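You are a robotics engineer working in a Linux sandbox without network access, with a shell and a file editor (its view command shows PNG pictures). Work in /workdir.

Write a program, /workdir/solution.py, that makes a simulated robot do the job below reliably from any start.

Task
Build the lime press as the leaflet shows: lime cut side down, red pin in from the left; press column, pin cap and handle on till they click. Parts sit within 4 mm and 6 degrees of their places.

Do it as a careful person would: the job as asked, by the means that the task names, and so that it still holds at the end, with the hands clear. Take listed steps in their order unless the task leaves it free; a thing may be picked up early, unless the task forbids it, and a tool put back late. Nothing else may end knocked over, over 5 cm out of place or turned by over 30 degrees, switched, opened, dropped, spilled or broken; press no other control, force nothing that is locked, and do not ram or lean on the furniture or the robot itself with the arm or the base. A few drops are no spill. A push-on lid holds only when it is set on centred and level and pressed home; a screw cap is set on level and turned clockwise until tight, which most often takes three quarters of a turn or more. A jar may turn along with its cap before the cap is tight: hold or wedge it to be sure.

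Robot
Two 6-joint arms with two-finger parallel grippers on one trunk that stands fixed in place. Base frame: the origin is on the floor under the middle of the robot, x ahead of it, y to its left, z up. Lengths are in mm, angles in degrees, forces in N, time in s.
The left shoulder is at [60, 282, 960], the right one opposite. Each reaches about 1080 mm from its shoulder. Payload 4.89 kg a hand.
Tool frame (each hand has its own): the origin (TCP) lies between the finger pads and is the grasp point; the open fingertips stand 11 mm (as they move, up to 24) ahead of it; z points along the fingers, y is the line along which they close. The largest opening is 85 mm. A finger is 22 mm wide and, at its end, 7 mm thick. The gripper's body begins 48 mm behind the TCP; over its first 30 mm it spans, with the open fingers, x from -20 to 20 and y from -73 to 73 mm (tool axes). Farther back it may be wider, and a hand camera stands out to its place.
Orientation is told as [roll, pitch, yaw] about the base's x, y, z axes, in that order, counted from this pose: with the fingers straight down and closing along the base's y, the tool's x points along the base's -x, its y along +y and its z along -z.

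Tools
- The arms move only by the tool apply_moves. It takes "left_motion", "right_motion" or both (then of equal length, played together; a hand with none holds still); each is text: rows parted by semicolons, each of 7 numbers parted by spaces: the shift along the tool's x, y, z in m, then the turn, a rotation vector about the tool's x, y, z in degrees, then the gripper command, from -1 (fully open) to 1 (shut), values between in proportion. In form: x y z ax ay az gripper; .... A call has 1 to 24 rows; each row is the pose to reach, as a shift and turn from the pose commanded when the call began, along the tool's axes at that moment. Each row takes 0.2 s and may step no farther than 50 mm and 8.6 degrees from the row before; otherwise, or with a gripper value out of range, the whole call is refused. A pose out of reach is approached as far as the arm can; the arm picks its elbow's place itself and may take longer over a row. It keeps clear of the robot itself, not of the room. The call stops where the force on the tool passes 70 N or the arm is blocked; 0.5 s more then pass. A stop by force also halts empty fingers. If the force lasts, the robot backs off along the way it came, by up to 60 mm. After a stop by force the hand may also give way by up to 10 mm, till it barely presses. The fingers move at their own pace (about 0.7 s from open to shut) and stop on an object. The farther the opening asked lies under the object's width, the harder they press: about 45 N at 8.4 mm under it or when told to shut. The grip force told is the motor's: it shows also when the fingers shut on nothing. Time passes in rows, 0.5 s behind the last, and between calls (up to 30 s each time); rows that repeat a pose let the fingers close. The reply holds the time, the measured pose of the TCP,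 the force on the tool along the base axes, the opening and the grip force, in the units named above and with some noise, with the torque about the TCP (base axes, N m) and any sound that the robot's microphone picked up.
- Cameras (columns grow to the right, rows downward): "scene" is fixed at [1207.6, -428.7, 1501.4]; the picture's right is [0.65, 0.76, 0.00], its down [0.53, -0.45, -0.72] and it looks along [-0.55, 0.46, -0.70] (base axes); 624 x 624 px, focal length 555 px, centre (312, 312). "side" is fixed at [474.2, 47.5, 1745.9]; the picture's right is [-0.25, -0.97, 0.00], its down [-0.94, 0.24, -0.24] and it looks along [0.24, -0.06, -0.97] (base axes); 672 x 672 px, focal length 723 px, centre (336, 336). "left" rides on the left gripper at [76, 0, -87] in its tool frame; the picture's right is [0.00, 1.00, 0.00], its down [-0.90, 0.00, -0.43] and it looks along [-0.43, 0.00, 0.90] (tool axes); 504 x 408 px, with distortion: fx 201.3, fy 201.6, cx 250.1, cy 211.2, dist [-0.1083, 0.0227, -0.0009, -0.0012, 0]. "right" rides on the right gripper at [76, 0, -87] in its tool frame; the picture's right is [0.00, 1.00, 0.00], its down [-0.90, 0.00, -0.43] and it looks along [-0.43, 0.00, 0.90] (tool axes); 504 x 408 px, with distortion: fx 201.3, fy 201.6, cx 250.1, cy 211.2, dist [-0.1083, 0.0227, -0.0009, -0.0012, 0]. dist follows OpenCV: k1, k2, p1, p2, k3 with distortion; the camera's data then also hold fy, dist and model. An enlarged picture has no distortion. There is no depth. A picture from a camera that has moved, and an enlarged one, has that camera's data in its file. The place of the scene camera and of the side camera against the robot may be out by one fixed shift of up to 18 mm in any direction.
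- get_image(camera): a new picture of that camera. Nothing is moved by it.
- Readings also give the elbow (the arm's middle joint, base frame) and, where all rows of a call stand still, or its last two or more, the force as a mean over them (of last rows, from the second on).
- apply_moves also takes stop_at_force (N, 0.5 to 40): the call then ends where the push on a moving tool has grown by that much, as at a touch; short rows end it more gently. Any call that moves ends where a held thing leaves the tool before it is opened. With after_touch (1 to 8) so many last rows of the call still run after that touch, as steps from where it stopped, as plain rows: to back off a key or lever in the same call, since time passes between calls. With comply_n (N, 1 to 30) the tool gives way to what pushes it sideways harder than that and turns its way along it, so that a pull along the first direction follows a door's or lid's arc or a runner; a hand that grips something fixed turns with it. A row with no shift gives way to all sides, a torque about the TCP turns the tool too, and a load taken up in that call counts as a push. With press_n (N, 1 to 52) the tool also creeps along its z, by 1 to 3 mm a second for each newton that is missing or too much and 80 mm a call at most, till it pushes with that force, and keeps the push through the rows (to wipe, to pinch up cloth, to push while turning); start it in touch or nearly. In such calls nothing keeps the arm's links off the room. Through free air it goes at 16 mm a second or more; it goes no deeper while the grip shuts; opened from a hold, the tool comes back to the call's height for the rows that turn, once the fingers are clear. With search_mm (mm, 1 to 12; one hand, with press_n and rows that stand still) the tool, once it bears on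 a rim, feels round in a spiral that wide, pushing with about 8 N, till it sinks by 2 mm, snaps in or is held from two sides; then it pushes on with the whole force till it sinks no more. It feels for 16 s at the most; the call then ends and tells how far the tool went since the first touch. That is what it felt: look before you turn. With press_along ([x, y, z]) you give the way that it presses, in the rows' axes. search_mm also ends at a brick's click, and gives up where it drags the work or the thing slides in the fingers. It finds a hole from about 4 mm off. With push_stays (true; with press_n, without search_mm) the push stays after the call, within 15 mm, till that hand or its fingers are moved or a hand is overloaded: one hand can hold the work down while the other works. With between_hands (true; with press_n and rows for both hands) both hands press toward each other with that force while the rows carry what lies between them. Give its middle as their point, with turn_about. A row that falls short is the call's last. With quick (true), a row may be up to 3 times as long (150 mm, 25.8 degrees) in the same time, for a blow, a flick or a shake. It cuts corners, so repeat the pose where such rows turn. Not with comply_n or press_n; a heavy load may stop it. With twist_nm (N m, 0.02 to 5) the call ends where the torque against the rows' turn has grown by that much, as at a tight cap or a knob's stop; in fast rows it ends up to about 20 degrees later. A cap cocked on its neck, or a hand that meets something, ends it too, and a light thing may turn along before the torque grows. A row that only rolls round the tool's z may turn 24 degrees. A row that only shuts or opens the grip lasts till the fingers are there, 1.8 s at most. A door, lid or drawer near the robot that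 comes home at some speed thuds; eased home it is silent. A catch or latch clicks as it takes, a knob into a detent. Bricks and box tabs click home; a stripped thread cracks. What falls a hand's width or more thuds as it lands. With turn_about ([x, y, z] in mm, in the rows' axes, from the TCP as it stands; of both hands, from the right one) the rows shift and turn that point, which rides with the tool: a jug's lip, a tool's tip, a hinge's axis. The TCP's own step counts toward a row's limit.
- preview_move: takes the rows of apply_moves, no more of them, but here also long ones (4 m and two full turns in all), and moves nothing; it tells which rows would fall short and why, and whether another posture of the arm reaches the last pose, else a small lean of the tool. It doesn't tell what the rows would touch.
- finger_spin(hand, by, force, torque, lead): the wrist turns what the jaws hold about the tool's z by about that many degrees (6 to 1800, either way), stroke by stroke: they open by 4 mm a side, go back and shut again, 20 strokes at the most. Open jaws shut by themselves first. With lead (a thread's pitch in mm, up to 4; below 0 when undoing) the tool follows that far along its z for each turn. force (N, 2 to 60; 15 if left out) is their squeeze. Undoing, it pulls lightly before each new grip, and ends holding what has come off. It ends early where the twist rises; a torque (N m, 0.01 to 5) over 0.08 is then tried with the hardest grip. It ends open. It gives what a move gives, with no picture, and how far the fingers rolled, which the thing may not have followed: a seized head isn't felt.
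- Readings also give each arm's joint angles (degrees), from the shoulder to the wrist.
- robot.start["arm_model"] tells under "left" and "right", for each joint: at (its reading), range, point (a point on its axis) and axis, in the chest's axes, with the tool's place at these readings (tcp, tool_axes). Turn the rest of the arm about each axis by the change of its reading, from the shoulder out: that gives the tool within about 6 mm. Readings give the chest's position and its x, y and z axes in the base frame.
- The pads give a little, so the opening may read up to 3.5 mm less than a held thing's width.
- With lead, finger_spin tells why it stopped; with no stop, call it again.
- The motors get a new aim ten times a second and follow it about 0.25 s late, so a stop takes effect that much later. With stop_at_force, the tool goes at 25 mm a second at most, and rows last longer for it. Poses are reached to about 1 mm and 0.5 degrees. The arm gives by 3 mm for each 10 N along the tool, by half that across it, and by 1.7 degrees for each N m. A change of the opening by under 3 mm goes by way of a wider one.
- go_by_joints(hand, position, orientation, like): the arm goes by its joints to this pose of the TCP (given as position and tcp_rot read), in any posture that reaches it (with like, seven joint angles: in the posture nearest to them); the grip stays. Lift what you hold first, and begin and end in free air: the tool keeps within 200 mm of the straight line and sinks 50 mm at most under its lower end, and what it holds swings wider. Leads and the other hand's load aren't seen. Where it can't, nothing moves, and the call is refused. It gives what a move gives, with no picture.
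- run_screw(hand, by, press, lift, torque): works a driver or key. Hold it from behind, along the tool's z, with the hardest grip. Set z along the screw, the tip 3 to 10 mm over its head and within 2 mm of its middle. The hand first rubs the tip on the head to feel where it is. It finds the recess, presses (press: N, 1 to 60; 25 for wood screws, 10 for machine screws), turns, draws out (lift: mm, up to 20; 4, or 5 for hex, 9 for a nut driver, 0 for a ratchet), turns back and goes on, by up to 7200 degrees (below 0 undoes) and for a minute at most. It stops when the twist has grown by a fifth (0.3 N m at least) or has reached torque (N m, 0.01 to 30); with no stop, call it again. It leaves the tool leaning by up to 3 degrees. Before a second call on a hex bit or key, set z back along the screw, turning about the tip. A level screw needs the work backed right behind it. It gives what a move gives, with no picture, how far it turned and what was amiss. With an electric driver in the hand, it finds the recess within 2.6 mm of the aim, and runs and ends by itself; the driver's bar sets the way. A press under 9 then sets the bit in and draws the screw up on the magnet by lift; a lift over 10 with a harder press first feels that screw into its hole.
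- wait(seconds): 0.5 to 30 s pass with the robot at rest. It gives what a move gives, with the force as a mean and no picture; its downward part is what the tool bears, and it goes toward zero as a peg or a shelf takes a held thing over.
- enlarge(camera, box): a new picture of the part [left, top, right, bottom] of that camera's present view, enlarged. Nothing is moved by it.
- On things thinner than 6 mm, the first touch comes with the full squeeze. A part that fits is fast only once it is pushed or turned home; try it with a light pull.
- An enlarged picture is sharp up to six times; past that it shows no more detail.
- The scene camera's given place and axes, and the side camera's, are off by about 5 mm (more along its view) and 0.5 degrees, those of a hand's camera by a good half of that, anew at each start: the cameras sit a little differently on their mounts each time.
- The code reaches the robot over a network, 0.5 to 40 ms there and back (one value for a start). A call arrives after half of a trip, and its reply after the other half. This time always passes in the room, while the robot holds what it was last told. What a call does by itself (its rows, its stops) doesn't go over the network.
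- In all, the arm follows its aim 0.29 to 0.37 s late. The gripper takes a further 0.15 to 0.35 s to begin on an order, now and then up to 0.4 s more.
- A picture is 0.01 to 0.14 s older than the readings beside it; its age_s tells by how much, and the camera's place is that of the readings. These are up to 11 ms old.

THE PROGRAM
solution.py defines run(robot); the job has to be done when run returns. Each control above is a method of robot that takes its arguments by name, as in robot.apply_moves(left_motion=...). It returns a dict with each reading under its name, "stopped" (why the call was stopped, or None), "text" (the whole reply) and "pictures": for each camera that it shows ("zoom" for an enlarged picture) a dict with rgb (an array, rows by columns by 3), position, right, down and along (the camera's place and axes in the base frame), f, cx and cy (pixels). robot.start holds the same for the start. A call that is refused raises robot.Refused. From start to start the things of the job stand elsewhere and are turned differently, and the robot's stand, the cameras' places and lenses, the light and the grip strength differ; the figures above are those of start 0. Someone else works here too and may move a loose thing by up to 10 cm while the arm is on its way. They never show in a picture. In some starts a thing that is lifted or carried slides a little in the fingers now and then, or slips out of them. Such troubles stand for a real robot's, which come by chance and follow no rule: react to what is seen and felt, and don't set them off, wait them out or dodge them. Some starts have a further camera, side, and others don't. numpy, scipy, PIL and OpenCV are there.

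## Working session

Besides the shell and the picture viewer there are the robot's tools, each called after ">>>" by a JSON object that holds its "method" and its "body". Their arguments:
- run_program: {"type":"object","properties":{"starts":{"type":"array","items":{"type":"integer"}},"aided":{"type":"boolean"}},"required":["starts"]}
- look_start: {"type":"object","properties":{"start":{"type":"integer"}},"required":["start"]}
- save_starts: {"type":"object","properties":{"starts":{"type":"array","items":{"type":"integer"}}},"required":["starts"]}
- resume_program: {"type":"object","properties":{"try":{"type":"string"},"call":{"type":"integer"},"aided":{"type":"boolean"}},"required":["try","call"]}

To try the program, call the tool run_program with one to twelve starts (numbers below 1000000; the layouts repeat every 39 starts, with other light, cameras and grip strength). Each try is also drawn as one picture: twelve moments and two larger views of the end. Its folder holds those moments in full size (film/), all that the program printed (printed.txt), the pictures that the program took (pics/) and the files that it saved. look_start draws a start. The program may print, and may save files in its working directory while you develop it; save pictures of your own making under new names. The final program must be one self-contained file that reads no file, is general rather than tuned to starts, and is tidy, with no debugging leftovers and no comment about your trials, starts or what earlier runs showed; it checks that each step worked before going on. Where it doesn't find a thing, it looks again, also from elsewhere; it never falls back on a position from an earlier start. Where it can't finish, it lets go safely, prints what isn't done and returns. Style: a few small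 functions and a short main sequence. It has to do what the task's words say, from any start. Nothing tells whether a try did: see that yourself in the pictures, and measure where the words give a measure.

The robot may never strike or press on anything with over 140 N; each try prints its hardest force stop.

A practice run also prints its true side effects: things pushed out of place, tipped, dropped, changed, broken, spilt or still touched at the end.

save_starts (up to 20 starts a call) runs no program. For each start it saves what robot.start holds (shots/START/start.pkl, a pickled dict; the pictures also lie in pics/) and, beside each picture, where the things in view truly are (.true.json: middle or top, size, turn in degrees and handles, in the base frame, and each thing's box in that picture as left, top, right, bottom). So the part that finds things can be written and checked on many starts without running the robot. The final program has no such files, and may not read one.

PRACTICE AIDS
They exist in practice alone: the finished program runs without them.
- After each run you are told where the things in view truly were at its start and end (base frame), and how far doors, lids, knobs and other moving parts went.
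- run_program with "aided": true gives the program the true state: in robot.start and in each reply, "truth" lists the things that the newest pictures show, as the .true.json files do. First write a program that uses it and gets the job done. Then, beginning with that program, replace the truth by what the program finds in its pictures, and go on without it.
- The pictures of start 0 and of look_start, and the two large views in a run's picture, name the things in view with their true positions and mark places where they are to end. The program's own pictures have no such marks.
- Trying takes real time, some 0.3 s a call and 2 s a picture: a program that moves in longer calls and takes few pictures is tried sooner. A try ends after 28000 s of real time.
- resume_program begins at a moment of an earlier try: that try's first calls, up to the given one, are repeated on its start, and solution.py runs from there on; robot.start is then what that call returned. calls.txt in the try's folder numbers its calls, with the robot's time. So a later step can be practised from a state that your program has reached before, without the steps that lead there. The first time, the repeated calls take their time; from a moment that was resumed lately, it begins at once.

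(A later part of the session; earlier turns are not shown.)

```bash
cd /workdir && cat src/a_geom.py src/b_shape.py src/c_fit.py src/f_find.py
```

```text
"""Builds the lime press: finds the parts with the hand cameras and puts them together in the leaflet's order."""
import contextlib
import functools
import itertools
import re
from typing import NamedTuple

import cv2
import numpy as np
from scipy.spatial.transform import Rotation

X, Y, Z = np.eye(3)
inv = np.linalg.inv
norm = np.linalg.norm


class Trouble(Exception):
    """A step did not work."""


# ---------------------------------------------------------------- poses (4 x 4, mm)

def unit(v):
    return np.asarray(v, float) / norm(v)


def frame(axes=np.eye(3), origin=(0, 0, 0)):
    pose = np.eye(4)
    pose[:3, :3], pose[:3, 3] = axes, origin
    return pose


def shift(*v):
    return frame(origin=np.ravel(v))


def turn(axis, degrees):
    return frame(Rotation.from_rotvec(np.multiply(axis, degrees), degrees=True).as_matrix())


def nudge(step):
    """The pose for three shifts (mm) and a rotation vector (degrees)."""
    return shift(step[:3]) @ turn(step[3:], 1)


def difference(a, b):
    """The step, in a's axes, for which a @ nudge(step) is b."""
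    rel = inv(a) @ b
    return np.r_[rel[:3, 3], Rotation.from_matrix(rel[:3, :3]).as_rotvec(degrees=True)]


def distance(a, b):
    return norm(a[:3, 3] - b[:3, 3])


def apply(pose, points):
    return np.asarray(points) @ pose[:3, :3].T + pose[:3, 3]


def angle(a, b):
    return np.degrees(np.arctan2(norm(np.cross(a, b)), np.dot(a, b)))


def heading(v):
    return np.degrees(np.arctan2(v[1], v[0]))


def raised(pose, height):
    return shift(0, 0, height) @ pose

# ---------------------------------------------------------------- shapes

def circle(sides=36):
    a = np.linspace(0, 2 * np.pi, sides, endpoint=False)
    return np.c_[np.cos(a), np.sin(a)]


SQUARE = np.array([(1., -1), (1, 1), (-1, 1), (-1, -1)])
ALONG_X, ALONG_Y = turn(Y, 90), turn(X, -90)


def rounded(half_x, half_y, radius):
    arcs = [np.radians(np.linspace(-90, 0, 7) + 90 * i) for i in range(4)]
    return np.vstack([corner * (half_x - radius, half_y - radius) + radius * np.c_[np.cos(a), np.sin(a)]
                      for corner, a in zip(SQUARE, arcs)])


def loft(outline, profile, place=np.eye(4)):
    """A surface as a grid of points: the outline at each (scale, height) of the profile."""
    return np.array([apply(place, np.c_[outline * s, np.full(len(outline), h)]) for s, h in profile])


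def prism(outline, low, high, place=np.eye(4)):
    middle = np.mean(outline, 0)
    return loft(outline - middle, [(0, low), (1, low), (1, high), (0, high)], place @ shift(*middle, 0))


def box(x, y, z):
    return prism(SQUARE * (np.ptp(x) / 2, np.ptp(y) / 2), *z, shift(np.mean(x), np.mean(y), 0))


def lathe(profile, place=np.eye(4)):
    return loft(circle(), profile, place)


def dome(radius, height, start=0):
    return [(radius * np.cos(a), height * np.sin(a)) for a in np.radians(np.arange(start, 91, 10))]


def scatter(triangle, spacing):
    a, b, c = triangle
    u, v = (g.reshape(-1, 1) for g in np.meshgrid(*[np.arange(0, 1, spacing / norm(p - a)) for p in (b, c)]))
    return (a + u * (b - a) + v * (c - a))[(u + v).ravel() <= 1]


class Shape:
    """Triangles, points along their edges with the normals of the faces to both sides, and a cloud of points."""

    def __init__(self, *grids, spacing=2.0):
        self.grids, triangles, edges = grids, [], []
        for g in grids:
            beside = np.roll(g, -1, 1)
            normal = np.cross(beside[1:] - g[:-1], g[1:] - beside[:-1])
            normal /= norm(normal, axis=2, keepdims=True) + 1e-9
            triangles += [np.stack([g[:-1], beside[:-1], g[1:]], 2), np.stack([beside[:-1], beside[1:], g[1:]], 2)]
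            rims = np.concatenate([-normal[:1], normal, -normal[-1:]])
            edges += [np.stack([g, beside, rims[:-1], rims[1:]], 2),
                      np.stack([g[:-1], g[1:], np.roll(normal, 1, 1), normal], 2)]
        triangles = np.concatenate([t.reshape(-1, 3, 3) for t in triangles])
        area = norm(np.cross(triangles[:, 1] - triangles[:, 0], triangles[:, 2] - triangles[:, 0]), axis=1)
        self.triangles = triangles[area > 1e-4]
        start, end, left, right = np.concatenate([e.reshape(-1, 4, 3) for e in edges]).transpose(1, 0, 2)
        length = norm(end - start, axis=1)
        count = np.where((length > 1e-3) & ((left * right).sum(1) < 0.99999), np.ceil(length / spacing), 0).astype(int)
        edge = np.repeat(np.arange(len(count)), count)
        along = np.concatenate([(np.arange(n) + 0.5) / n for n in count if n])
        self.points = start[edge] + along[:, None] * (end - start)[edge]
        self.tangents = (end - start)[edge] / length[edge, None]
        self.left, self.right = left[edge], right[edge]
        self.sharp = (self.left * self.right).sum(1) < 0.8
        large = self.triangles[area[area > 1e-4] > (3 * spacing) ** 2]
        cloud = np.vstack([self.points] + [scatter(t, 1.5 * spacing) for t in large])
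        self.cloud = cloud[np.unique(cloud // (1.5 * spacing), axis=0, return_index=True)[1]]

    def edges(self, eye, screens, most):
        """At most so many points, with tangents, on the creases and outlines that are visible from the eye."""
        rays = eye - self.points
        a, b = (rays * self.left).sum(1) > 0, (rays * self.right).sum(1) > 0
        drawn = np.flatnonzero((a != b) | (self.sharp & a))
        drawn = drawn[::len(drawn) // most + 1]
        drawn = drawn[~hidden(self.points[drawn], eye, np.concatenate([self.triangles, screens]))]
        return self.points[drawn], self.tangents[drawn]


def hidden(points, eye, triangles):
    """Which points lie behind one of the triangles, as seen from the eye."""
    corners, rays = (triangles - eye).astype(np.float32), (points - eye).astype(np.float32)
    u, v = corners[:, [1, 2, 0]], corners[:, [2, 0, 1]]
    sides = u[..., [1, 2, 0]] * v[..., [2, 0, 1]] - u[..., [2, 0, 1]] * v[..., [1, 2, 0]]
    volume = (corners[:, 0] * sides[:, 0]).sum(1)
    sides = sides[abs(volume) > 1e-3] / volume[abs(volume) > 1e-3, None, None]
    a, b, c = (rays @ sides[:, i].T for i in range(3))
    nearness = np.where((a >= 0) & (b >= 0) & (c >= 0), a + b + c, 0).max(1, initial=0)
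    return nearness > 1 + 0.8 / norm(rays, axis=1)


# ---------------------------------------------------------------- pictures and edge fitting

class View:
    """An undistorted picture; its camera's given pose is corrected by mounts[camera]."""

    def __init__(self, camera, picture, mounts, screens=np.zeros((0, 3, 3))):
        self.camera, self.mounts, self.screens, self.rgb = camera, mounts, screens, picture["rgb"]
        axes = Rotation.from_matrix(np.c_[picture["right"], picture["down"], picture["along"]])
        self.given = frame(axes.as_matrix(), picture["position"])
        self.f, self.centre = picture["f"], np.array([picture["cx"], picture["cy"]]) - 0.5
        self.fields, self.edges, self.corrected = {}, {}, {}
        self.tone, self.level = (cv2.GaussianBlur(self.rgb.astype(np.float32), (0, 0), blur) for blur in (1, 4))

    @property
    def pose(self):
        mount = tuple(self.mounts[self.camera])
        if mount not in self.corrected:
            self.corrected[mount] = self.given @ nudge(mount)
        return self.corrected[mount]

    def project(self, points):
        local = apply(inv(self.pose), points)
        return self.f * local[..., :2] / np.maximum(local[..., 2:], 1) + self.centre

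    def covers(self, pixels, margin=2):
        return ((pixels >= margin) & (pixels < np.array(self.rgb.shape[1::-1]) - 1 - margin)).all(-1)

    def outline(self, shape, pose, most=1200):
        """The shape's visible edge points (own frame), their pixels and the edges' normals in the picture."""
        back, key = inv(pose), (shape, most)
        if key not in self.edges or (abs(back @ self.edges[key][0] - np.eye(4)) > (0.03, 0.03, 0.03, 2)).any():
            self.edges[key] = pose, shape.edges(apply(back, self.pose[:3, 3]), apply(back, self.screens), most)
        points, tangents = self.edges[key][1]
        pixels = self.project(apply(pose, points))
        along = self.project(apply(pose, points + tangents)) - pixels
        length = norm(along, axis=1)
        keep = self.covers(pixels) & (length > 0.25 * self.scale(pose))
        return points[keep], pixels[keep], (along[:, ::-1] * (1, -1))[keep] / length[keep, None]

    def scale(self, pose):
        """Pixels per mm at that place."""
        return self.f / max(apply(inv(self.pose), pose[:3, 3])[2], 50)

    def edge_field(self, blur):
        """Thin edges as vectors of twice their direction, smeared over so many pixels."""
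        if blur not in self.fields:
            dx, dy = (cv2.Sobel(self.tone, -1, *d) / (4 * self.level + 100) for d in ((1, 0), (0, 1)))
            double = np.dstack([(dx * dx - dy * dy).sum(2), (2 * dx * dy).sum(2)])
            power = norm(double, axis=2)
            half = np.arctan2(double[..., 1], double[..., 0]) / 2
            grid, across = np.dstack(np.indices(power.shape)[::-1]), np.dstack([np.cos(half), np.sin(half)])
            crest = (power >= sample(power, grid + across)) & (power >= sample(power, grid - across))
            thin = double * (crest / (power + EDGE_CONTRAST ** 2))[..., None]
            self.fields[blur] = cv2.GaussianBlur(thin, (0, 0), blur) * blur * 2.5
        return self.fields[blur]

    def coloured(self, colour):
        """Where the picture shows that colour, judged against the wood of the table."""
        if colour not in self.fields:
            logs = np.log(self.tone + 4)
            chroma = logs[..., 1:] - logs[..., :1] - WOOD
            wood = norm(chroma, axis=2) < 0.17
            chroma -= np.median(chroma[wood], 0) if wood.sum() > 5000 else 0
            light = logs[..., 0] - np.median(logs[wood, 0] if wood.sum() > 5000 else logs[..., 0])
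            self.fields[colour] = COLOURS[colour](chroma[..., 0], chroma[..., 1], light).astype(np.float32)
        return self.fields[colour]

    def nearest_edges(self, pixels, normals, reach):
        """How far along each normal the likeliest edge lies (px), and how sure that edge is (0 to 1)."""
        steps = np.arange(-np.ceil(reach) - 2, np.ceil(reach) + 3)
        line = pixels[:, None] + steps[:, None] * normals[:, None]
        aside = 1.5 * (normals[:, ::-1] * (1, -1))[:, None]
        tone = sum(sample(self.tone, line + k * aside) for k in (-1, 0, 1)) / 3
        slope = norm((tone[:, 2:] - tone[:, :-2]) / (sample(self.level, pixels[:, None]) + 25), axis=2)
        before, here, after = slope[:, :-2], slope[:, 1:-1], slope[:, 2:]
        sure = np.where((here > before) & (here >= after), here ** 2 / (here ** 2 + EDGE_CONTRAST ** 2), 0)
        where = steps[2:-2] + 0.5 * (before - after) / np.minimum(before - 2 * here + after, -1e-6)
        best = np.arange(len(pixels)), (sure * np.exp(-(steps[2:-2] / reach) ** 2)).argmax(1)
        return np.where(sure[best] > 0, where[best], 0), sure[best]


def sample(image, pixels):
    grid = pixels.astype(np.float32)
    return cv2.remap(image, grid[..., 0], grid[..., 1], cv2.INTER_LINEAR, borderMode=cv2.BORDER_REPLICATE)


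def motion_terms(levers, pulls):
    """How a measure with these gradients changes as its points shift (per mm) and turn (per degree)."""
    return np.c_[pulls, np.radians(np.cross(levers, pulls))]


def edge_equations(view, shape, pose, reach):
    """Per edge point: its miss (mm), its weight, and the miss's slopes by the pose and by the camera's mount."""
    points, pixels, normals = view.outline(shape, pose)
    if not len(points):
        return np.zeros(0), np.zeros(0), np.zeros((0, 6)), np.zeros((0, 6))
    scale, to_camera = view.scale(pose), inv(view.pose) @ pose
    reach = max(reach * scale, 2.0)
    miss, sure = view.nearest_edges(pixels, normals, reach)
    local = apply(to_camera, points)
    pulls = np.c_[normals, -(normals * local[:, :2]).sum(1) / local[:, 2]] * view.f / local[:, 2:] / scale
    weight = sure / (1 + (miss / (0.4 * reach)) ** 2)
    return miss / scale, weight, motion_terms(points, pulls @ to_camera[:3, :3]), -motion_terms(local, pulls)


def fit_together(shapes, guesses, spreads, views, reaches, cameras=()):
    """The poses that lay the shapes' edges on those in their views; the cameras' mounts are adjusted too.

    A spread tells how far (mm, degrees, own axes) the guess may be off.
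    """
    poses, mounts = list(guesses), views[0][0].mounts
    prior = 1 / np.maximum(np.concatenate([*spreads, *[MOUNT_SPREAD] * len(cameras)]), 1e-3) ** 2
    for reach in reaches:
        off = np.concatenate([-difference(*pair) for pair in zip(poses, guesses)] + [mounts[c] for c in cameras])
        lhs, rhs = np.diag(prior), -prior * off
        for i, shape in enumerate(shapes):
            for view in views[i]:
                miss, weight, by_pose, by_mount = edge_equations(view, shape, poses[i], reach)
                slopes = np.hstack([by_pose * (i == k) for k in range(len(shapes))]
                                   + [by_mount * (view.camera == c) for c in cameras])
                weighted = slopes.T * weight / EDGE_NOISE ** 2
                lhs, rhs = lhs + weighted @ slopes, rhs + weighted @ miss
        steps = np.linalg.solve(lhs, rhs).reshape(-1, 6)
        poses = [pose @ nudge(step) for pose, step in zip(poses, steps)]
        for camera, step in zip(cameras, steps[len(shapes):]):
            mounts[camera] += step
    return poses


def fit(shape, guess, views, spread, reaches=(4, 3, 2, 1.5, 1, 0.7, 0.7)):
    return fit_together([shape], [guess], [spread], [views], reaches)[0]


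def edge_scores(shape, pose, views, shifts, grain):
    """For each shift (n x 3, base frame) of the pose, roughly how well the views show the shape's edges there."""
    total, count = np.zeros(len(shifts)), 20
    for view in views:
        points, _, normals = view.outline(shape, pose, 200)
        if len(points):
            points, (nx, ny) = apply(pose, points), normals.T
            field = view.edge_field(max(1, round(0.7 * grain * view.scale(pose))))
            found = sample(field, view.project(points + shifts[:, None]))
            total += np.minimum(found[..., 0] * (nx * nx - ny * ny) + found[..., 1] * 2 * nx * ny, 1).sum(1)
            count += len(points)
    return total / count


def search(shape, guesses, views, shifts, grain, spread):
    """The best fit near any of the guessed poses under any of the shifts, which lie grain mm apart."""
    scores = np.array([edge_scores(shape, guess, views, shifts, grain) for guess in guesses])
    likeliest = np.argsort(-scores.max(1))[:3]
    fits = [fit(shape, shift(shifts[scores[i].argmax()]) @ guesses[i], views, spread) for i in likeliest]
    return max(fits, key=lambda pose: agreement(shape, pose, views))


def lattice(u, v, reach, grain):
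    """Shifts that cover a disc in the plane of u and v."""
    steps = np.arange(-(reach // grain), reach // grain + 1) * grain
    return np.array([a * u + b * v for a in steps for b in steps if np.hypot(a, b) <= reach])


def agreement(shape, pose, views, reach=1.0):
    """The share of the shape's visible edges that the views show where the pose puts them."""
    weights = np.concatenate([edge_equations(view, shape, pose, reach)[1] for view in views])
    return weights.sum() / max(len(weights), 20)


MOUNT_SPREAD = np.array([2.5, 2.5, 5.0, 0.3, 0.3, 0.3])
EDGE_NOISE = 2.5
EDGE_CONTRAST = 0.12

WOOD = np.array([-0.3, -0.74])
COLOURS = {  # by the logarithms of green over red, of blue over red and of red, each less the wood's
    "wood": lambda g, b, r: (abs(g) < 0.08) & (abs(b) < 0.2),
    "paper": lambda g, b, r: (g > 0.2) | (b > 0.45),
    "beige": lambda g, b, r: (abs(g - 0.145) < 0.075) & (abs(b - 0.31) < 0.14),
    "grey": lambda g, b, r: (abs(g - 0.27) < 0.14) & (b > 0.47) & (r > -1),
    "black": lambda g, b, r: (abs(g - 0.25) < 0.2) & (b > 0.35) & (r < -0.7),
    "green": lambda g, b, r: g > 0.42,
    "yellow": lambda g, b, r: (abs(g) < 0.25) & (b < -0.55),
    "red": lambda g, b, r: 0.4 * b - g > 0.28,
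    "brown": lambda g, b, r: abs(0.4 * b - g - 0.2) < 0.12,
}


# ---------------------------------------------------------------- finding things

class Looks(NamedTuple):
    colour: str
    heart: tuple  # a point in the midst of that colour
    extent: tuple  # how far the colour goes from there, along the thing's x and y
    headings: range  # in which it may stand, as far as they look different


ANY, HALF, ROUND = range(0, 360, 10), range(-90, 90, 10), range(1)
LOOKS = {
    "base": Looks("green", (0, 0, 14), (85, 55), ANY),
    "leaflet": Looks("paper", (-72, 0, 0), (26, 212), range(-36, 37, 3)),
    "left tray": Looks("beige", (0, 0, 5), (130, 100), range(0, 360, 6)),
    "right tray": Looks("beige", (0, 0, 5), (130, 100), range(-90, 90, 6)),
    "bracket": Looks("green", (-44, 0, 9), (65, 32), ANY),
    "lever": Looks("green", (-47, 0, -3), (58, 22), ANY),
    "lime": Looks("green", (0, 0, 12), (22, 22), ROUND),
    "funnel": Looks("yellow", (0, 0, 20), (30, 30), ROUND),
    "pin": Looks("red", (0, 7, 0), (11, 8), ANY),
    "handle": Looks("brown", (-35, 0, 0), (36, 12), HALF),
    "beaker": Looks("grey", (0, 0, 30), (25, 25), ROUND),
    "strainer": Looks("grey", (0, 0, 10), (26, 26), ROUND),
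    "column": Looks("grey", (0, 0, 138), (15, 15), HALF),
    "cap": Looks("black", (0, -8, 0), (11, 9), HALF),
}
GRAIN = 4
FINGER_TRIANGLES = 96


def resting(name):
    """The poses in which the thing may rest, with its heart over the origin."""
    looks, points = LOOKS[name], SHAPES[name].points
    poses = [turn(Z, a) for a in looks.headings]
    if name == "funnel":
        poses += [turn(Z, a) @ turn(Y, 30) for a in range(0, 360, 30)]
    return [shift(*-apply(pose, looks.heart)[:2], -apply(pose, points)[:, 2].min()) @ pose for pose in poses]


def silhouette(view, points):
    hull = cv2.convexHull(view.project(points).clip(-9999, 9999).astype(np.int32))
    return cv2.fillConvexPoly(np.zeros(view.rgb.shape[:2], np.uint8), hull, 1)


def colour_map(views, colour, grid, ground, claimed):
    """For each point of the grid, the share of the views that show the colour there.

    Only what shows in front of the ground counts, and not the fingers or the claimed things.
    """
    total, count = 0, 0.3
    for view in views:
        taken = np.max([silhouette(view, p) for p in [*claimed, *view.screens[:FINGER_TRIANGLES]]], 0)
        free = silhouette(view, ground) > cv2.dilate(taken, np.ones((7, 7)))
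        pixels = view.project(grid)
        weight = sample(free.astype(np.float32), pixels) * view.covers(pixels)
        total += sample(view.coloured(colour), pixels) * weight
        count += 0.7 * weight + 0.3 * view.covers(pixels)
    return total / count


def stencil(marks):
    """Weights that add up a map under the marks and take off some of what lies round them."""
    cells = np.round(marks[:, :2] / GRAIN).astype(int)
    half = abs(cells).max() + 7
    under = np.zeros((2 * half + 1,) * 2, np.float32)
    under[tuple((cells + half).T)] = 1
    under = cv2.morphologyEx(under, cv2.MORPH_CLOSE, np.ones((5, 5)))
    around = cv2.dilate(under, np.ones((9, 9))) - cv2.dilate(under, np.ones((3, 3)))
    return under / under.sum() - 0.7 * around / around.sum()


def candidates(name, views, area, floor, known):
    """The likeliest places of the thing by its colour, each as a score and a few poses, the best one first."""
    looks, cloud, poses = LOOKS[name], SHAPES[name].cloud, resting(name)
    marks, size = cloud[(abs(cloud - looks.heart) < (*looks.extent, 25)).all(1)], norm(looks.extent)
    axes = [np.arange(low - size - 16, high + size + 16, GRAIN) for low, high in area]
    spots = np.stack(np.meshgrid(*axes, [floor], indexing="ij"), -1)[:, :, 0]
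    claimed = [apply(pose, SHAPES[other].points) for other, pose in known.items()
               if other == "leaflet" or LOOKS[other].colour == looks.colour]
    ground = np.vstack([spots[3::4, ::4], spots[3::4, ::4] + (100, 0, 0)]).reshape(-1, 3)
    shown = colour_map(views, looks.colour, spots + Z * apply(poses[0], looks.heart)[2], ground, claimed)
    scores = np.array([cv2.filter2D(shown.astype(np.float32), -1, stencil(apply(pose, marks))) for pose in poses])
    within = ((spots[..., :2] > np.min(area, 1)) & (spots[..., :2] < np.max(area, 1))).all(2)
    spots, scores = spots[within], scores[:, within]
    enough = max(0.07, scores.max() * (0.8 if size > 60 else 0.3))
    for _ in range(5):
        near = norm(spots - spots[scores.max(0).argmax()], axis=1) < max(25, size)
        best = scores[:, near].max(1)
        if best.max() > enough:
            likely = np.argsort(-best)[:(best > 0.75 * best.max()).sum()]
            yield best.max(), [shift(spots[near][scores[i, near].argmax()]) @ poses[i] for i in likely]
        scores[:, near] = 0


def find(name, views, area, floors, known):
    """Where in the area (ranges of x and y), at about one of these heights, the views show the thing, or None."""
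    shape, found = SHAPES[name], []
    places = sorted((c for floor in floors for c in candidates(name, views, area, floor, known)), key=lambda c: -c[0])
    if name == "leaflet":  # its print is all edges, so its colour has to do
        return next((guesses[0] for colour, guesses in places if colour > 0.3), None)
    spread = leeway(name, (8, 8, 1), np.array([10, 10, 0]) if name == "funnel" else 8 * Z)
    for colour, guesses in places[:5]:
        heart = apply(guesses[0], LOOKS[name].heart)
        near = sorted((v for v in views if v.covers(v.project(heart), 10)), key=lambda v: norm(v.pose[:3, 3] - heart))
        if near and colour > 1.5 * max((score for score, _ in found), default=0) ** 2:
            pose = search(shape, guesses, near[:5], lattice(X, Y, 12, 3), 3, spread)
            found.append((agreement(shape, pose, near[:5], 2) * colour ** 0.5, pose))
    score, pose = max(found, key=lambda pair: pair[0], default=(0, None))
    LOG("find", name, [(round(float(f[0]), 2), round(float(c[0]), 2)) for f, c in zip(found, places)])
    return pose if score > 0.14 else None
```

```bash
cd /workdir && cat x_log.py mk.py x_aid.py && python3 mk.py && wc -l solution.py
```

```text
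# ---- development hooks
import pickle, time, traceback
np.set_printoptions(precision=1,suppress=True,linewidth=200)
NAMES={'base':'press base','column':'press column','beaker':'juice beaker','bracket':'ring bracket','funnel':'press funnel','strainer':'press strainer','lime':'key lime half','lever':'press lever','pin':'pivot pin','cap':'pin cap','handle':'lever handle','left tray':'left press parts tray','right tray':'right press parts tray','leaflet':'lime press leaflet'}
DEV={'truth':{},'clock':0,'views':[],'calls':0}
def LOG(*a): print('%4.0f'%DEV['clock'],*[('['+' '.join('%.2f'%v for v in x)+']') if isinstance(x,np.ndarray) and len(x)==2 else x for x in a])
def SAY(h,tag,*a):
    r=h.link.readings; k=h.side
    LOG('  ',tag,k[0],*a,'F',r[k+'_ft_force'],'gap',r[k+'_finger_gap'],(r['stopped'] or '')[:60],[l[:120] for l in r['text'].split('\n') if not l.startswith(('left_','right_','left joints','right joints','chest','clock','stopped in'))] or '','#%d'%DEV['calls'])
def TRUTH(cell,name):
    t=DEV['truth'].get(NAMES[name])
    if t:
        p=cell.places[name]; pts=SHAPES[name].points; c=apply(p,(pts.min(0)+pts.max(0))/2); per=180 if name in('column','right tray','cap','handle') else 360
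        a=(heading(p[:3,0] if name not in('pin','cap') else -np.cross(Z,p[:3,1]))-t['yaw']-(-90 if name in('pin','cap') else 90)+per/2)%per-per/2
        LOG('     vs truth',name,c-t['centre'],'' if LOOKS[name].headings==ROUND else round(a),'tilt',t['tilt'])
class Spy:
    def __init__(s,r): s.r=r; s.start=r.start; s.Refused=r.Refused
    def __getattr__(s,n):
        def call(**k):
            out=getattr(s.r,n)(**k); DEV['calls']+=1; DEV['clock']=out.get('clock',DEV['clock']); DEV['truth'].update({t['name']:t for t in out.get('truth',[])})
            if n=='apply_moves':
                for l in out['text'].split('\n'):
                    if l.startswith('heard') and l!='heard: snap': LOG('   !',l,'#%d'%DEV['calls'])
                if out['stopped'] and 'as much as was asked' not in out['stopped']: LOG('   !',out['stopped'][:200],'#%d'%DEV['calls'])
            return out
        return call
_view=Cell.view
def _logged_view(self,hand,picture,name=None):
    DEV['views'].append(dict(side=hand.side,name=name,pic={**picture,'rgb':cv2.imencode('.jpg',picture['rgb'][...,::-1],[1,97])[1]},things=self.things(),load=hand.load,mounts={k:v.copy() for k,v in self.mounts.items()},hands={k:(h.pose,h.gap) for k,h in self.hands.items()},clock=DEV['clock'],call=DEV['calls'],truth=dict(DEV['truth'])))
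    return _view(self,hand,picture,name)
Cell.view=_logged_view
_run=run
def run(robot):
    import sys,io
    out=sys.stdout; f=open('log.txt','w')
    class Tee:
        def write(s,t):
            f.write(t); f.flush()
            if sys._getframe(1).f_code.co_name!='LOG': out.write(t)
        def flush(s): pass
    sys.stdout=Tee()
    try: _run(Spy(robot))
    except Exception: print(traceback.format_exc()[-1200:])
    finally:
        print('clock %.0f cpu %.0f'%(DEV['clock'],time.process_time())); sys.stdout=out; pickle.dump(DEV['views'],open('views.pkl','wb'))
import sys,glob,re
src=''.join(open(f).read() for f in sorted(glob.glob('src/*.py')))
if 'final' in sys.argv: src=''.join(l for l in src.splitlines(True) if not re.match(r'\s*(LOG|SAY|TRUTH)\(',l))
else: src+=open('x_log.py').read()+''.join(open(a).read() for a in sys.argv[1:])
open('solution.py','w').write(src)

def from_truth(T):
    P={}
    for n,k in NAMES.items():
        if k not in T: continue
        t=T[k]; c=np.array(t['centre'],float); foot=t['foot_top_z'][0]; R=turn(Z,t['yaw']+90)
        if n in('pin','cap','handle','lever'):
            if n in('pin','cap'): R=turn(Z,t['yaw']-90)
            P[n]=shift(c)@R@shift({'pin':(0,14,0),'cap':(0,8,0),'handle':(35,0,0),'lever':(57,0,4.5)}[n])
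            if n=='cap' and P[n][1,1]<0: P[n]=shift(c)@R@turn(Z,180)@shift(0,8,0)
        elif n=='funnel': P[n]=shift(c[0],c[1],c[2]-16)
        else: P[n]=shift(c[0],c[1],745 if foot>743 else 740)@R@shift(43.5*(n=='bracket'),0,0)
    return P
def aided_cell(robot):
    cell=Cell(robot); DEV['truth'].update({t['name']:t for t in robot.start['truth']})
    cell.places=from_truth(DEV['truth']); cell.table=740
    cell.hands['right'].wall=cell.places['right tray'][1,3]-400
    calibrate(cell)
    return cell
def true(robot,*names):
    robot.get_image(camera='scene')
    return [(n,DEV['truth'][NAMES[n]]['centre'],DEV['truth'][NAMES[n]]['yaw'],DEV['truth'][NAMES[n]]['tilt']) for n in names]
1409 solution.py
```

>>> {"method": "run_program", "body": {"starts": [0,38,21,32,2,8], "aided": true}}

```text
start 0: the program ran to its end; ended at 537 s after 327 calls; force stops 0; side effects: none; picture: runs/032_start0/film.png
truly, at the start (base frame, mm): press base middle [803.0, 11.0, 749.0], turned -101.0 degrees; juice beaker middle [814.0, -309.0, 766.0], turned -137.0 degrees; ring bracket middle [732.0, 260.0, 762.0], turned 98.0 degrees; press funnel middle [952.0, 211.0, 756.0], turned -95.0 degrees; press strainer middle [706.0, -361.0, 748.0], turned -83.0 degrees; key lime half middle [635.0, -40.0, 751.0], turned -61.0 degrees; press lever middle [801.0, -125.0, 759.0], turned -90.0 degrees; pivot pin middle [702.0, 161.0, 756.0], turned 90.0 degrees; press column middle [638.0, 41.0, 812.0], turned 52.0 degrees; pin cap middle [674.0, -135.0, 756.0], turned 92.0 degrees; lever handle middle [702.0, -185.0, 757.0], turned -90.0 degrees; left press parts tray middle [762.0, 210.0, 754.0], turned -90.0 degrees; right press parts tray middle [762.0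, -180.0, 748.0], turned -90.0 degrees
truly, at the end (base frame, mm): press base middle [803.0, 12.0, 749.0], turned -101.0 degrees; juice beaker middle [784.0, 15.0, 778.0], turned -119.0 degrees; ring bracket middle [814.0, 9.0, 838.0], turned -101.0 degrees; press funnel middle [784.0, 15.0, 826.0], turned -106.0 degrees; press strainer middle [784.0, 16.0, 843.0], turned -34.0 degrees; key lime half middle [784.0, 15.0, 857.0], turned -57.0 degrees; press lever middle [802.0, 12.0, 873.0], turned -101.0 degrees; pivot pin middle [858.0, 3.0, 879.0], turned -14.0 degrees; press column middle [857.0, 1.0, 818.0], turned 79.0 degrees; pin cap middle [853.0, -22.0, 879.0], turned 180.0 degrees; lever handle middle [725.0, 27.0, 875.0], turned -101.0 degrees
add part: the bracket did not go home
The press is built.
clock 537 cpu 89

start 38: the program ran to its end; ended at 635 s after 486 calls; force stops 0; side effects: none; picture: runs/032_start38/film.png
truly, at the start (base frame, mm): press base middle [657.0, 21.0, 749.0], turned -95.0 degrees; juice beaker middle [668.0, -355.0, 766.0], turned -107.0 degrees; ring bracket middle [564.0, 250.0, 762.0], turned -90.0 degrees; press funnel middle [507.0, -16.0, 756.0], turned 114.0 degrees; press strainer middle [582.0, -332.0, 748.0], turned -105.0 degrees; key lime half middle [461.0, -136.0, 751.0], turned 76.0 degrees; press lever middle [651.0, -125.0, 759.0], turned -90.0 degrees; pivot pin middle [552.0, 161.0, 756.0], turned 90.0 degrees; press column middle [708.0, 338.0, 812.0], turned -83.0 degrees; pin cap middle [524.0, -135.0, 756.0], turned 92.0 degrees; lever handle middle [552.0, -185.0, 757.0], turned -90.0 degrees; left press parts tray middle [612.0, 210.0, 754.0], turned -90.0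 degrees; right press parts tray middle [612.0, -180.0, 748.0], turned -90.0 degrees
truly, at the end (base frame, mm): press base middle [657.0, 21.0, 749.0], turned -95.0 degrees; juice beaker middle [638.0, 22.0, 778.0], turned -80.0 degrees; ring bracket middle [668.0, 20.0, 838.0], turned -96.0 degrees; press funnel middle [637.0, 23.0, 826.0], turned 122.0 degrees; press strainer middle [636.0, 22.0, 843.0], turned -81.0 degrees; key lime half middle [627.0, -56.0, 751.0], turned -27.0 degrees; press lever middle [651.0, -125.0, 759.0], turned -90.0 degrees; pivot pin middle [552.0, 161.0, 756.0], turned 90.0 degrees; press column middle [712.0, 16.0, 818.0], turned -96.0 degrees; pin cap middle [524.0, -135.0, 756.0], turned 92.0 degrees; lever handle middle [552.0, -185.0, 757.0], turned -90.0 degrees; left press parts tray middle [612.0, 210.0, 754.0], turned -90.0 degrees
add part: the right hand did not arrive (out of reach)
add part: the right hand did not arrive (out of reach)
add part: the right hand did not arrive (stopped in row 7 (right hand): the held thing left the tool; the commanded pose is now the measured one)
add part: the lime is nowhere to be seen
add part: the lime is nowhere to be seen
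add part: the lime is nowhere to be seen
add part: the lime is nowhere to be seen
Stopped: too many attempts. Not done: lime, lever, pin, cap, handle
clock 635 cpu 115

start 21: the program ran to its end; ended at 378 s after 310 calls; force stops 0; side effects: none; picture: runs/032_start21/film.png
truly, at the start (base frame, mm): press base middle [753.0, 25.0, 749.0], turned -92.0 degrees; juice beaker middle [877.0, -171.0, 766.0], turned 54.0 degrees; ring bracket middle [664.0, 250.0, 762.0], turned -90.0 degrees; press funnel middle [673.0, 378.0, 756.0], turned 109.0 degrees; press strainer middle [829.0, -307.0, 748.0], turned -89.0 degrees; key lime half middle [607.0, -16.0, 751.0], turned -86.0 degrees; press lever middle [751.0, -125.0, 759.0], turned -90.0 degrees; pivot pin middle [652.0, 161.0, 756.0], turned 90.0 degrees; press column middle [594.0, 81.0, 812.0], turned 41.0 degrees; pin cap middle [624.0, -135.0, 756.0], turned 94.0 degrees; lever handle middle [652.0, -185.0, 757.0], turned -90.0 degrees; right press parts tray middle [712.0, -180.0, 748.0], turned -90.0 degrees; left press parts tray middle [712.0, 210.0, 754.0], turned -90.0 degrees
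truly, at the end (base frame, mm): press base middle [581.0, 95.0, 749.0], turned -138.0 degrees; juice beaker middle [877.0, -171.0, 766.0], turned 54.0 degrees; ring bracket middle [668.0, 308.0, 762.0], turned -102.0 degrees; press funnel middle [677.0, 395.0, 756.0], turned 112.0 degrees; press strainer middle [829.0, -307.0, 748.0], turned -89.0 degrees; key lime half middle [601.0, -22.0, 751.0], turned -80.0 degrees; press lever middle [751.0, -125.0, 759.0], turned -90.0 degrees; pivot pin middle [637.0, 224.0, 756.0], turned 23.0 degrees; press column middle [609.0, 66.0, 821.0], turned 42.0 degrees; pin cap middle [624.0, -135.0, 756.0], turned 94.0 degrees; lever handle middle [652.0, -185.0, 757.0], turned -90.0 degrees
add part: the column is not seen in the hand
add part: the left hand did not arrive (out of reach)
add part: the left hand did not arrive (out of reach)
add part: the left hand did not arrive (out of reach)
add part: the column could not be made out from close by
Stopped: too many attempts. Not done: column, beaker, bracket, funnel, strainer, lime, lever, pin, cap, handle
clock 378 cpu 79

start 32: the program ran to its end; ended at 549 s after 345 calls; force stops 0; side effects: none; picture: runs/032_start32/film.png
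truly, at the start (base frame, mm): press base middle [706.0, 10.0, 749.0], turned 93.0 degrees; juice beaker middle [490.0, -341.0, 766.0], turned -9.0 degrees; ring bracket middle [564.0, 250.0, 762.0], turned -90.0 degrees; press funnel middle [760.0, 268.0, 757.0], turned 68.0 degrees; press strainer middle [802.0, -286.0, 748.0], turned 63.0 degrees; key lime half middle [684.0, -349.0, 751.0], turned -62.0 degrees; press lever middle [651.0, -125.0, 759.0], turned -90.0 degrees; pivot pin middle [552.0, 161.0, 756.0], turned 90.0 degrees; press column middle [772.0, 131.0, 812.0], turned 63.0 degrees; pin cap middle [524.0, -135.0, 756.0], turned 92.0 degrees; lever handle middle [552.0, -185.0, 757.0], turned -90.0 degrees; right press parts tray middle [612.0, -180.0, 748.0], turned -90.0 degrees; left press parts tray middle [612.0, 210.0, 754.0], turned -90.0 degrees; lime press leaflet middle [936.0, 54.0, 873.0], turned -89.0 degrees
truly, at the end (base frame, mm): press base middle [708.0, 25.0, 749.0], turned -104.0 degrees; juice beaker middle [689.0, 29.0, 778.0], turned 8.0 degrees; ring bracket middle [719.0, 21.0, 838.0], turned -102.0 degrees; press funnel middle [688.0, 28.0, 826.0], turned 41.0 degrees; press strainer middle [688.0, 27.0, 843.0], turned 94.0 degrees; key lime half middle [689.0, 27.0, 857.0], turned -31.0 degrees; press lever middle [706.0, 23.0, 873.0], turned -102.0 degrees; pivot pin middle [762.0, 13.0, 878.0], turned -148.0 degrees; press column middle [761.0, 11.0, 818.0], turned -102.0 degrees; pin cap middle [757.0, -11.0, 879.0], turned -38.0 degrees; lever handle middle [630.0, 40.0, 875.0], turned -102.0 degrees; left press parts tray middle [610.0, 215.0, 754.0], turned -89.0 degrees; right press parts tray middle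 [613.0, -184.0, 748.0], turned -91.0 degrees
The press is built.
clock 549 cpu 100

start 2: the program ran to its end; ended at 467 s after 294 calls; force stops 0; side effects: none; picture: runs/032_start2/film.png
truly, at the start (base frame, mm): press base middle [764.0, -50.0, 749.0], turned -92.0 degrees; juice beaker middle [769.0, -276.0, 771.0], turned 104.0 degrees; ring bracket middle [664.0, 200.0, 762.0], turned -90.0 degrees; press funnel middle [780.0, 202.0, 762.0], turned -90.0 degrees; press strainer middle [601.0, -396.0, 748.0], turned 99.0 degrees; key lime half middle [725.0, -404.0, 751.0], turned -75.0 degrees; press lever middle [751.0, -175.0, 759.0], turned -90.0 degrees; pivot pin middle [652.0, 111.0, 756.0], turned 90.0 degrees; press column middle [771.0, 302.0, 812.0], turned -7.0 degrees; pin cap middle [624.0, -185.0, 756.0], turned 96.0 degrees; lever handle middle [652.0, -235.0, 757.0], turned -90.0 degrees; left press parts tray middle [712.0, 160.0, 754.0], turned -90.0 degrees; right press parts tray middle [712.0, -230.0, 748.0], turned -90.0 degrees
truly, at the end (base frame, mm): press base middle [764.0, -50.0, 749.0], turned -92.0 degrees; juice beaker middle [744.0, -49.0, 778.0], turned 117.0 degrees; ring bracket middle [775.0, -50.0, 838.0], turned -92.0 degrees; press funnel middle [744.0, -49.0, 826.0], turned -122.0 degrees; press strainer middle [743.0, -50.0, 843.0], turned 127.0 degrees; key lime half middle [725.0, -407.0, 751.0], turned -76.0 degrees; press lever middle [751.0, -175.0, 759.0], turned -90.0 degrees; pivot pin middle [652.0, 111.0, 756.0], turned 90.0 degrees; press column middle [819.0, -52.0, 818.0], turned -92.0 degrees; pin cap middle [624.0, -185.0, 756.0], turned 92.0 degrees; lever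 handle middle [652.0, -235.0, 757.0], turned -90.0 degrees
find everything: the cameras' views of the base do not agree
add part: the bracket did not go home
add part: the fingers missed the lime
add part: the fingers missed the lime
add part: the fingers missed the lime
add part: the fingers missed the lime
add part: the fingers missed the lime
Stopped: too many attempts. Not done: lime, lever, pin, cap, handle
clock 468 cpu 89

start 8: the program ran to its end; ended at 1082 s after 879 calls; force stops 0; side effects: none; picture: runs/032_start8/film.png
truly, at the start (base frame, mm): press base middle [849.0, -37.0, 749.0], turned -98.0 degrees; juice beaker middle [619.0, -380.0, 766.0], turned -52.0 degrees; ring bracket middle [714.0, 200.0, 762.0], turned -90.0 degrees; press funnel middle [918.0, 184.0, 757.0], turned -74.0 degrees; press strainer middle [920.0, -154.0, 748.0], turned 89.0 degrees; key lime half middle [715.0, -289.0, 756.0], turned 40.0 degrees; press lever middle [801.0, -175.0, 759.0], turned -90.0 degrees; pivot pin middle [702.0, 111.0, 756.0], turned 90.0 degrees; press column middle [668.0, -58.0, 812.0], turned 56.0 degrees; pin cap middle [674.0, -185.0, 756.0], turned 90.0 degrees; lever handle middle [702.0, -235.0, 757.0], turned -90.0 degrees; left press parts tray middle [762.0, 160.0, 754.0], turned -90.0 degrees; right press parts tray middle [762.0, -230.0, 748.0], turned -90.0 degrees
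truly, at the end (base frame, mm): press base middle [849.0, -37.0, 749.0], turned -98.0 degrees; juice beaker middle [829.0, -35.0, 778.0], turned -20.0 degrees; ring bracket middle [860.0, -39.0, 838.0], turned -98.0 degrees; press funnel middle [830.0, -35.0, 826.0], turned -76.0 degrees; press strainer middle [829.0, -34.0, 843.0], turned 96.0 degrees; key lime half middle [773.0, -203.0, 767.0], turned 81.0 degrees; press lever middle [801.0, -175.0, 759.0], turned -90.0 degrees; pivot pin middle [702.0, 111.0, 756.0], turned 90.0 degrees; press column middle [903.0, -45.0, 818.0], turned 82.0 degrees; pin cap middle [674.0, -185.0, 756.0], turned 93.0 degrees; lever handle middle [702.0, -235.0, 757.0], turned -90.0 degrees
add part: the bracket did not go home
add part: the right hand did not arrive (stopped in row 6 (right hand): the held thing left the tool; the commanded pose is now the measured one)
add part: the lime could not be made out from close by
add part: the lime could not be made out from close by
add part: the lime could not be made out from close by
add part: the lime could not be made out from close by
Stopped: too many attempts. Not done: lime, lever, pin, cap, handle
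clock 1082 cpu 199
```

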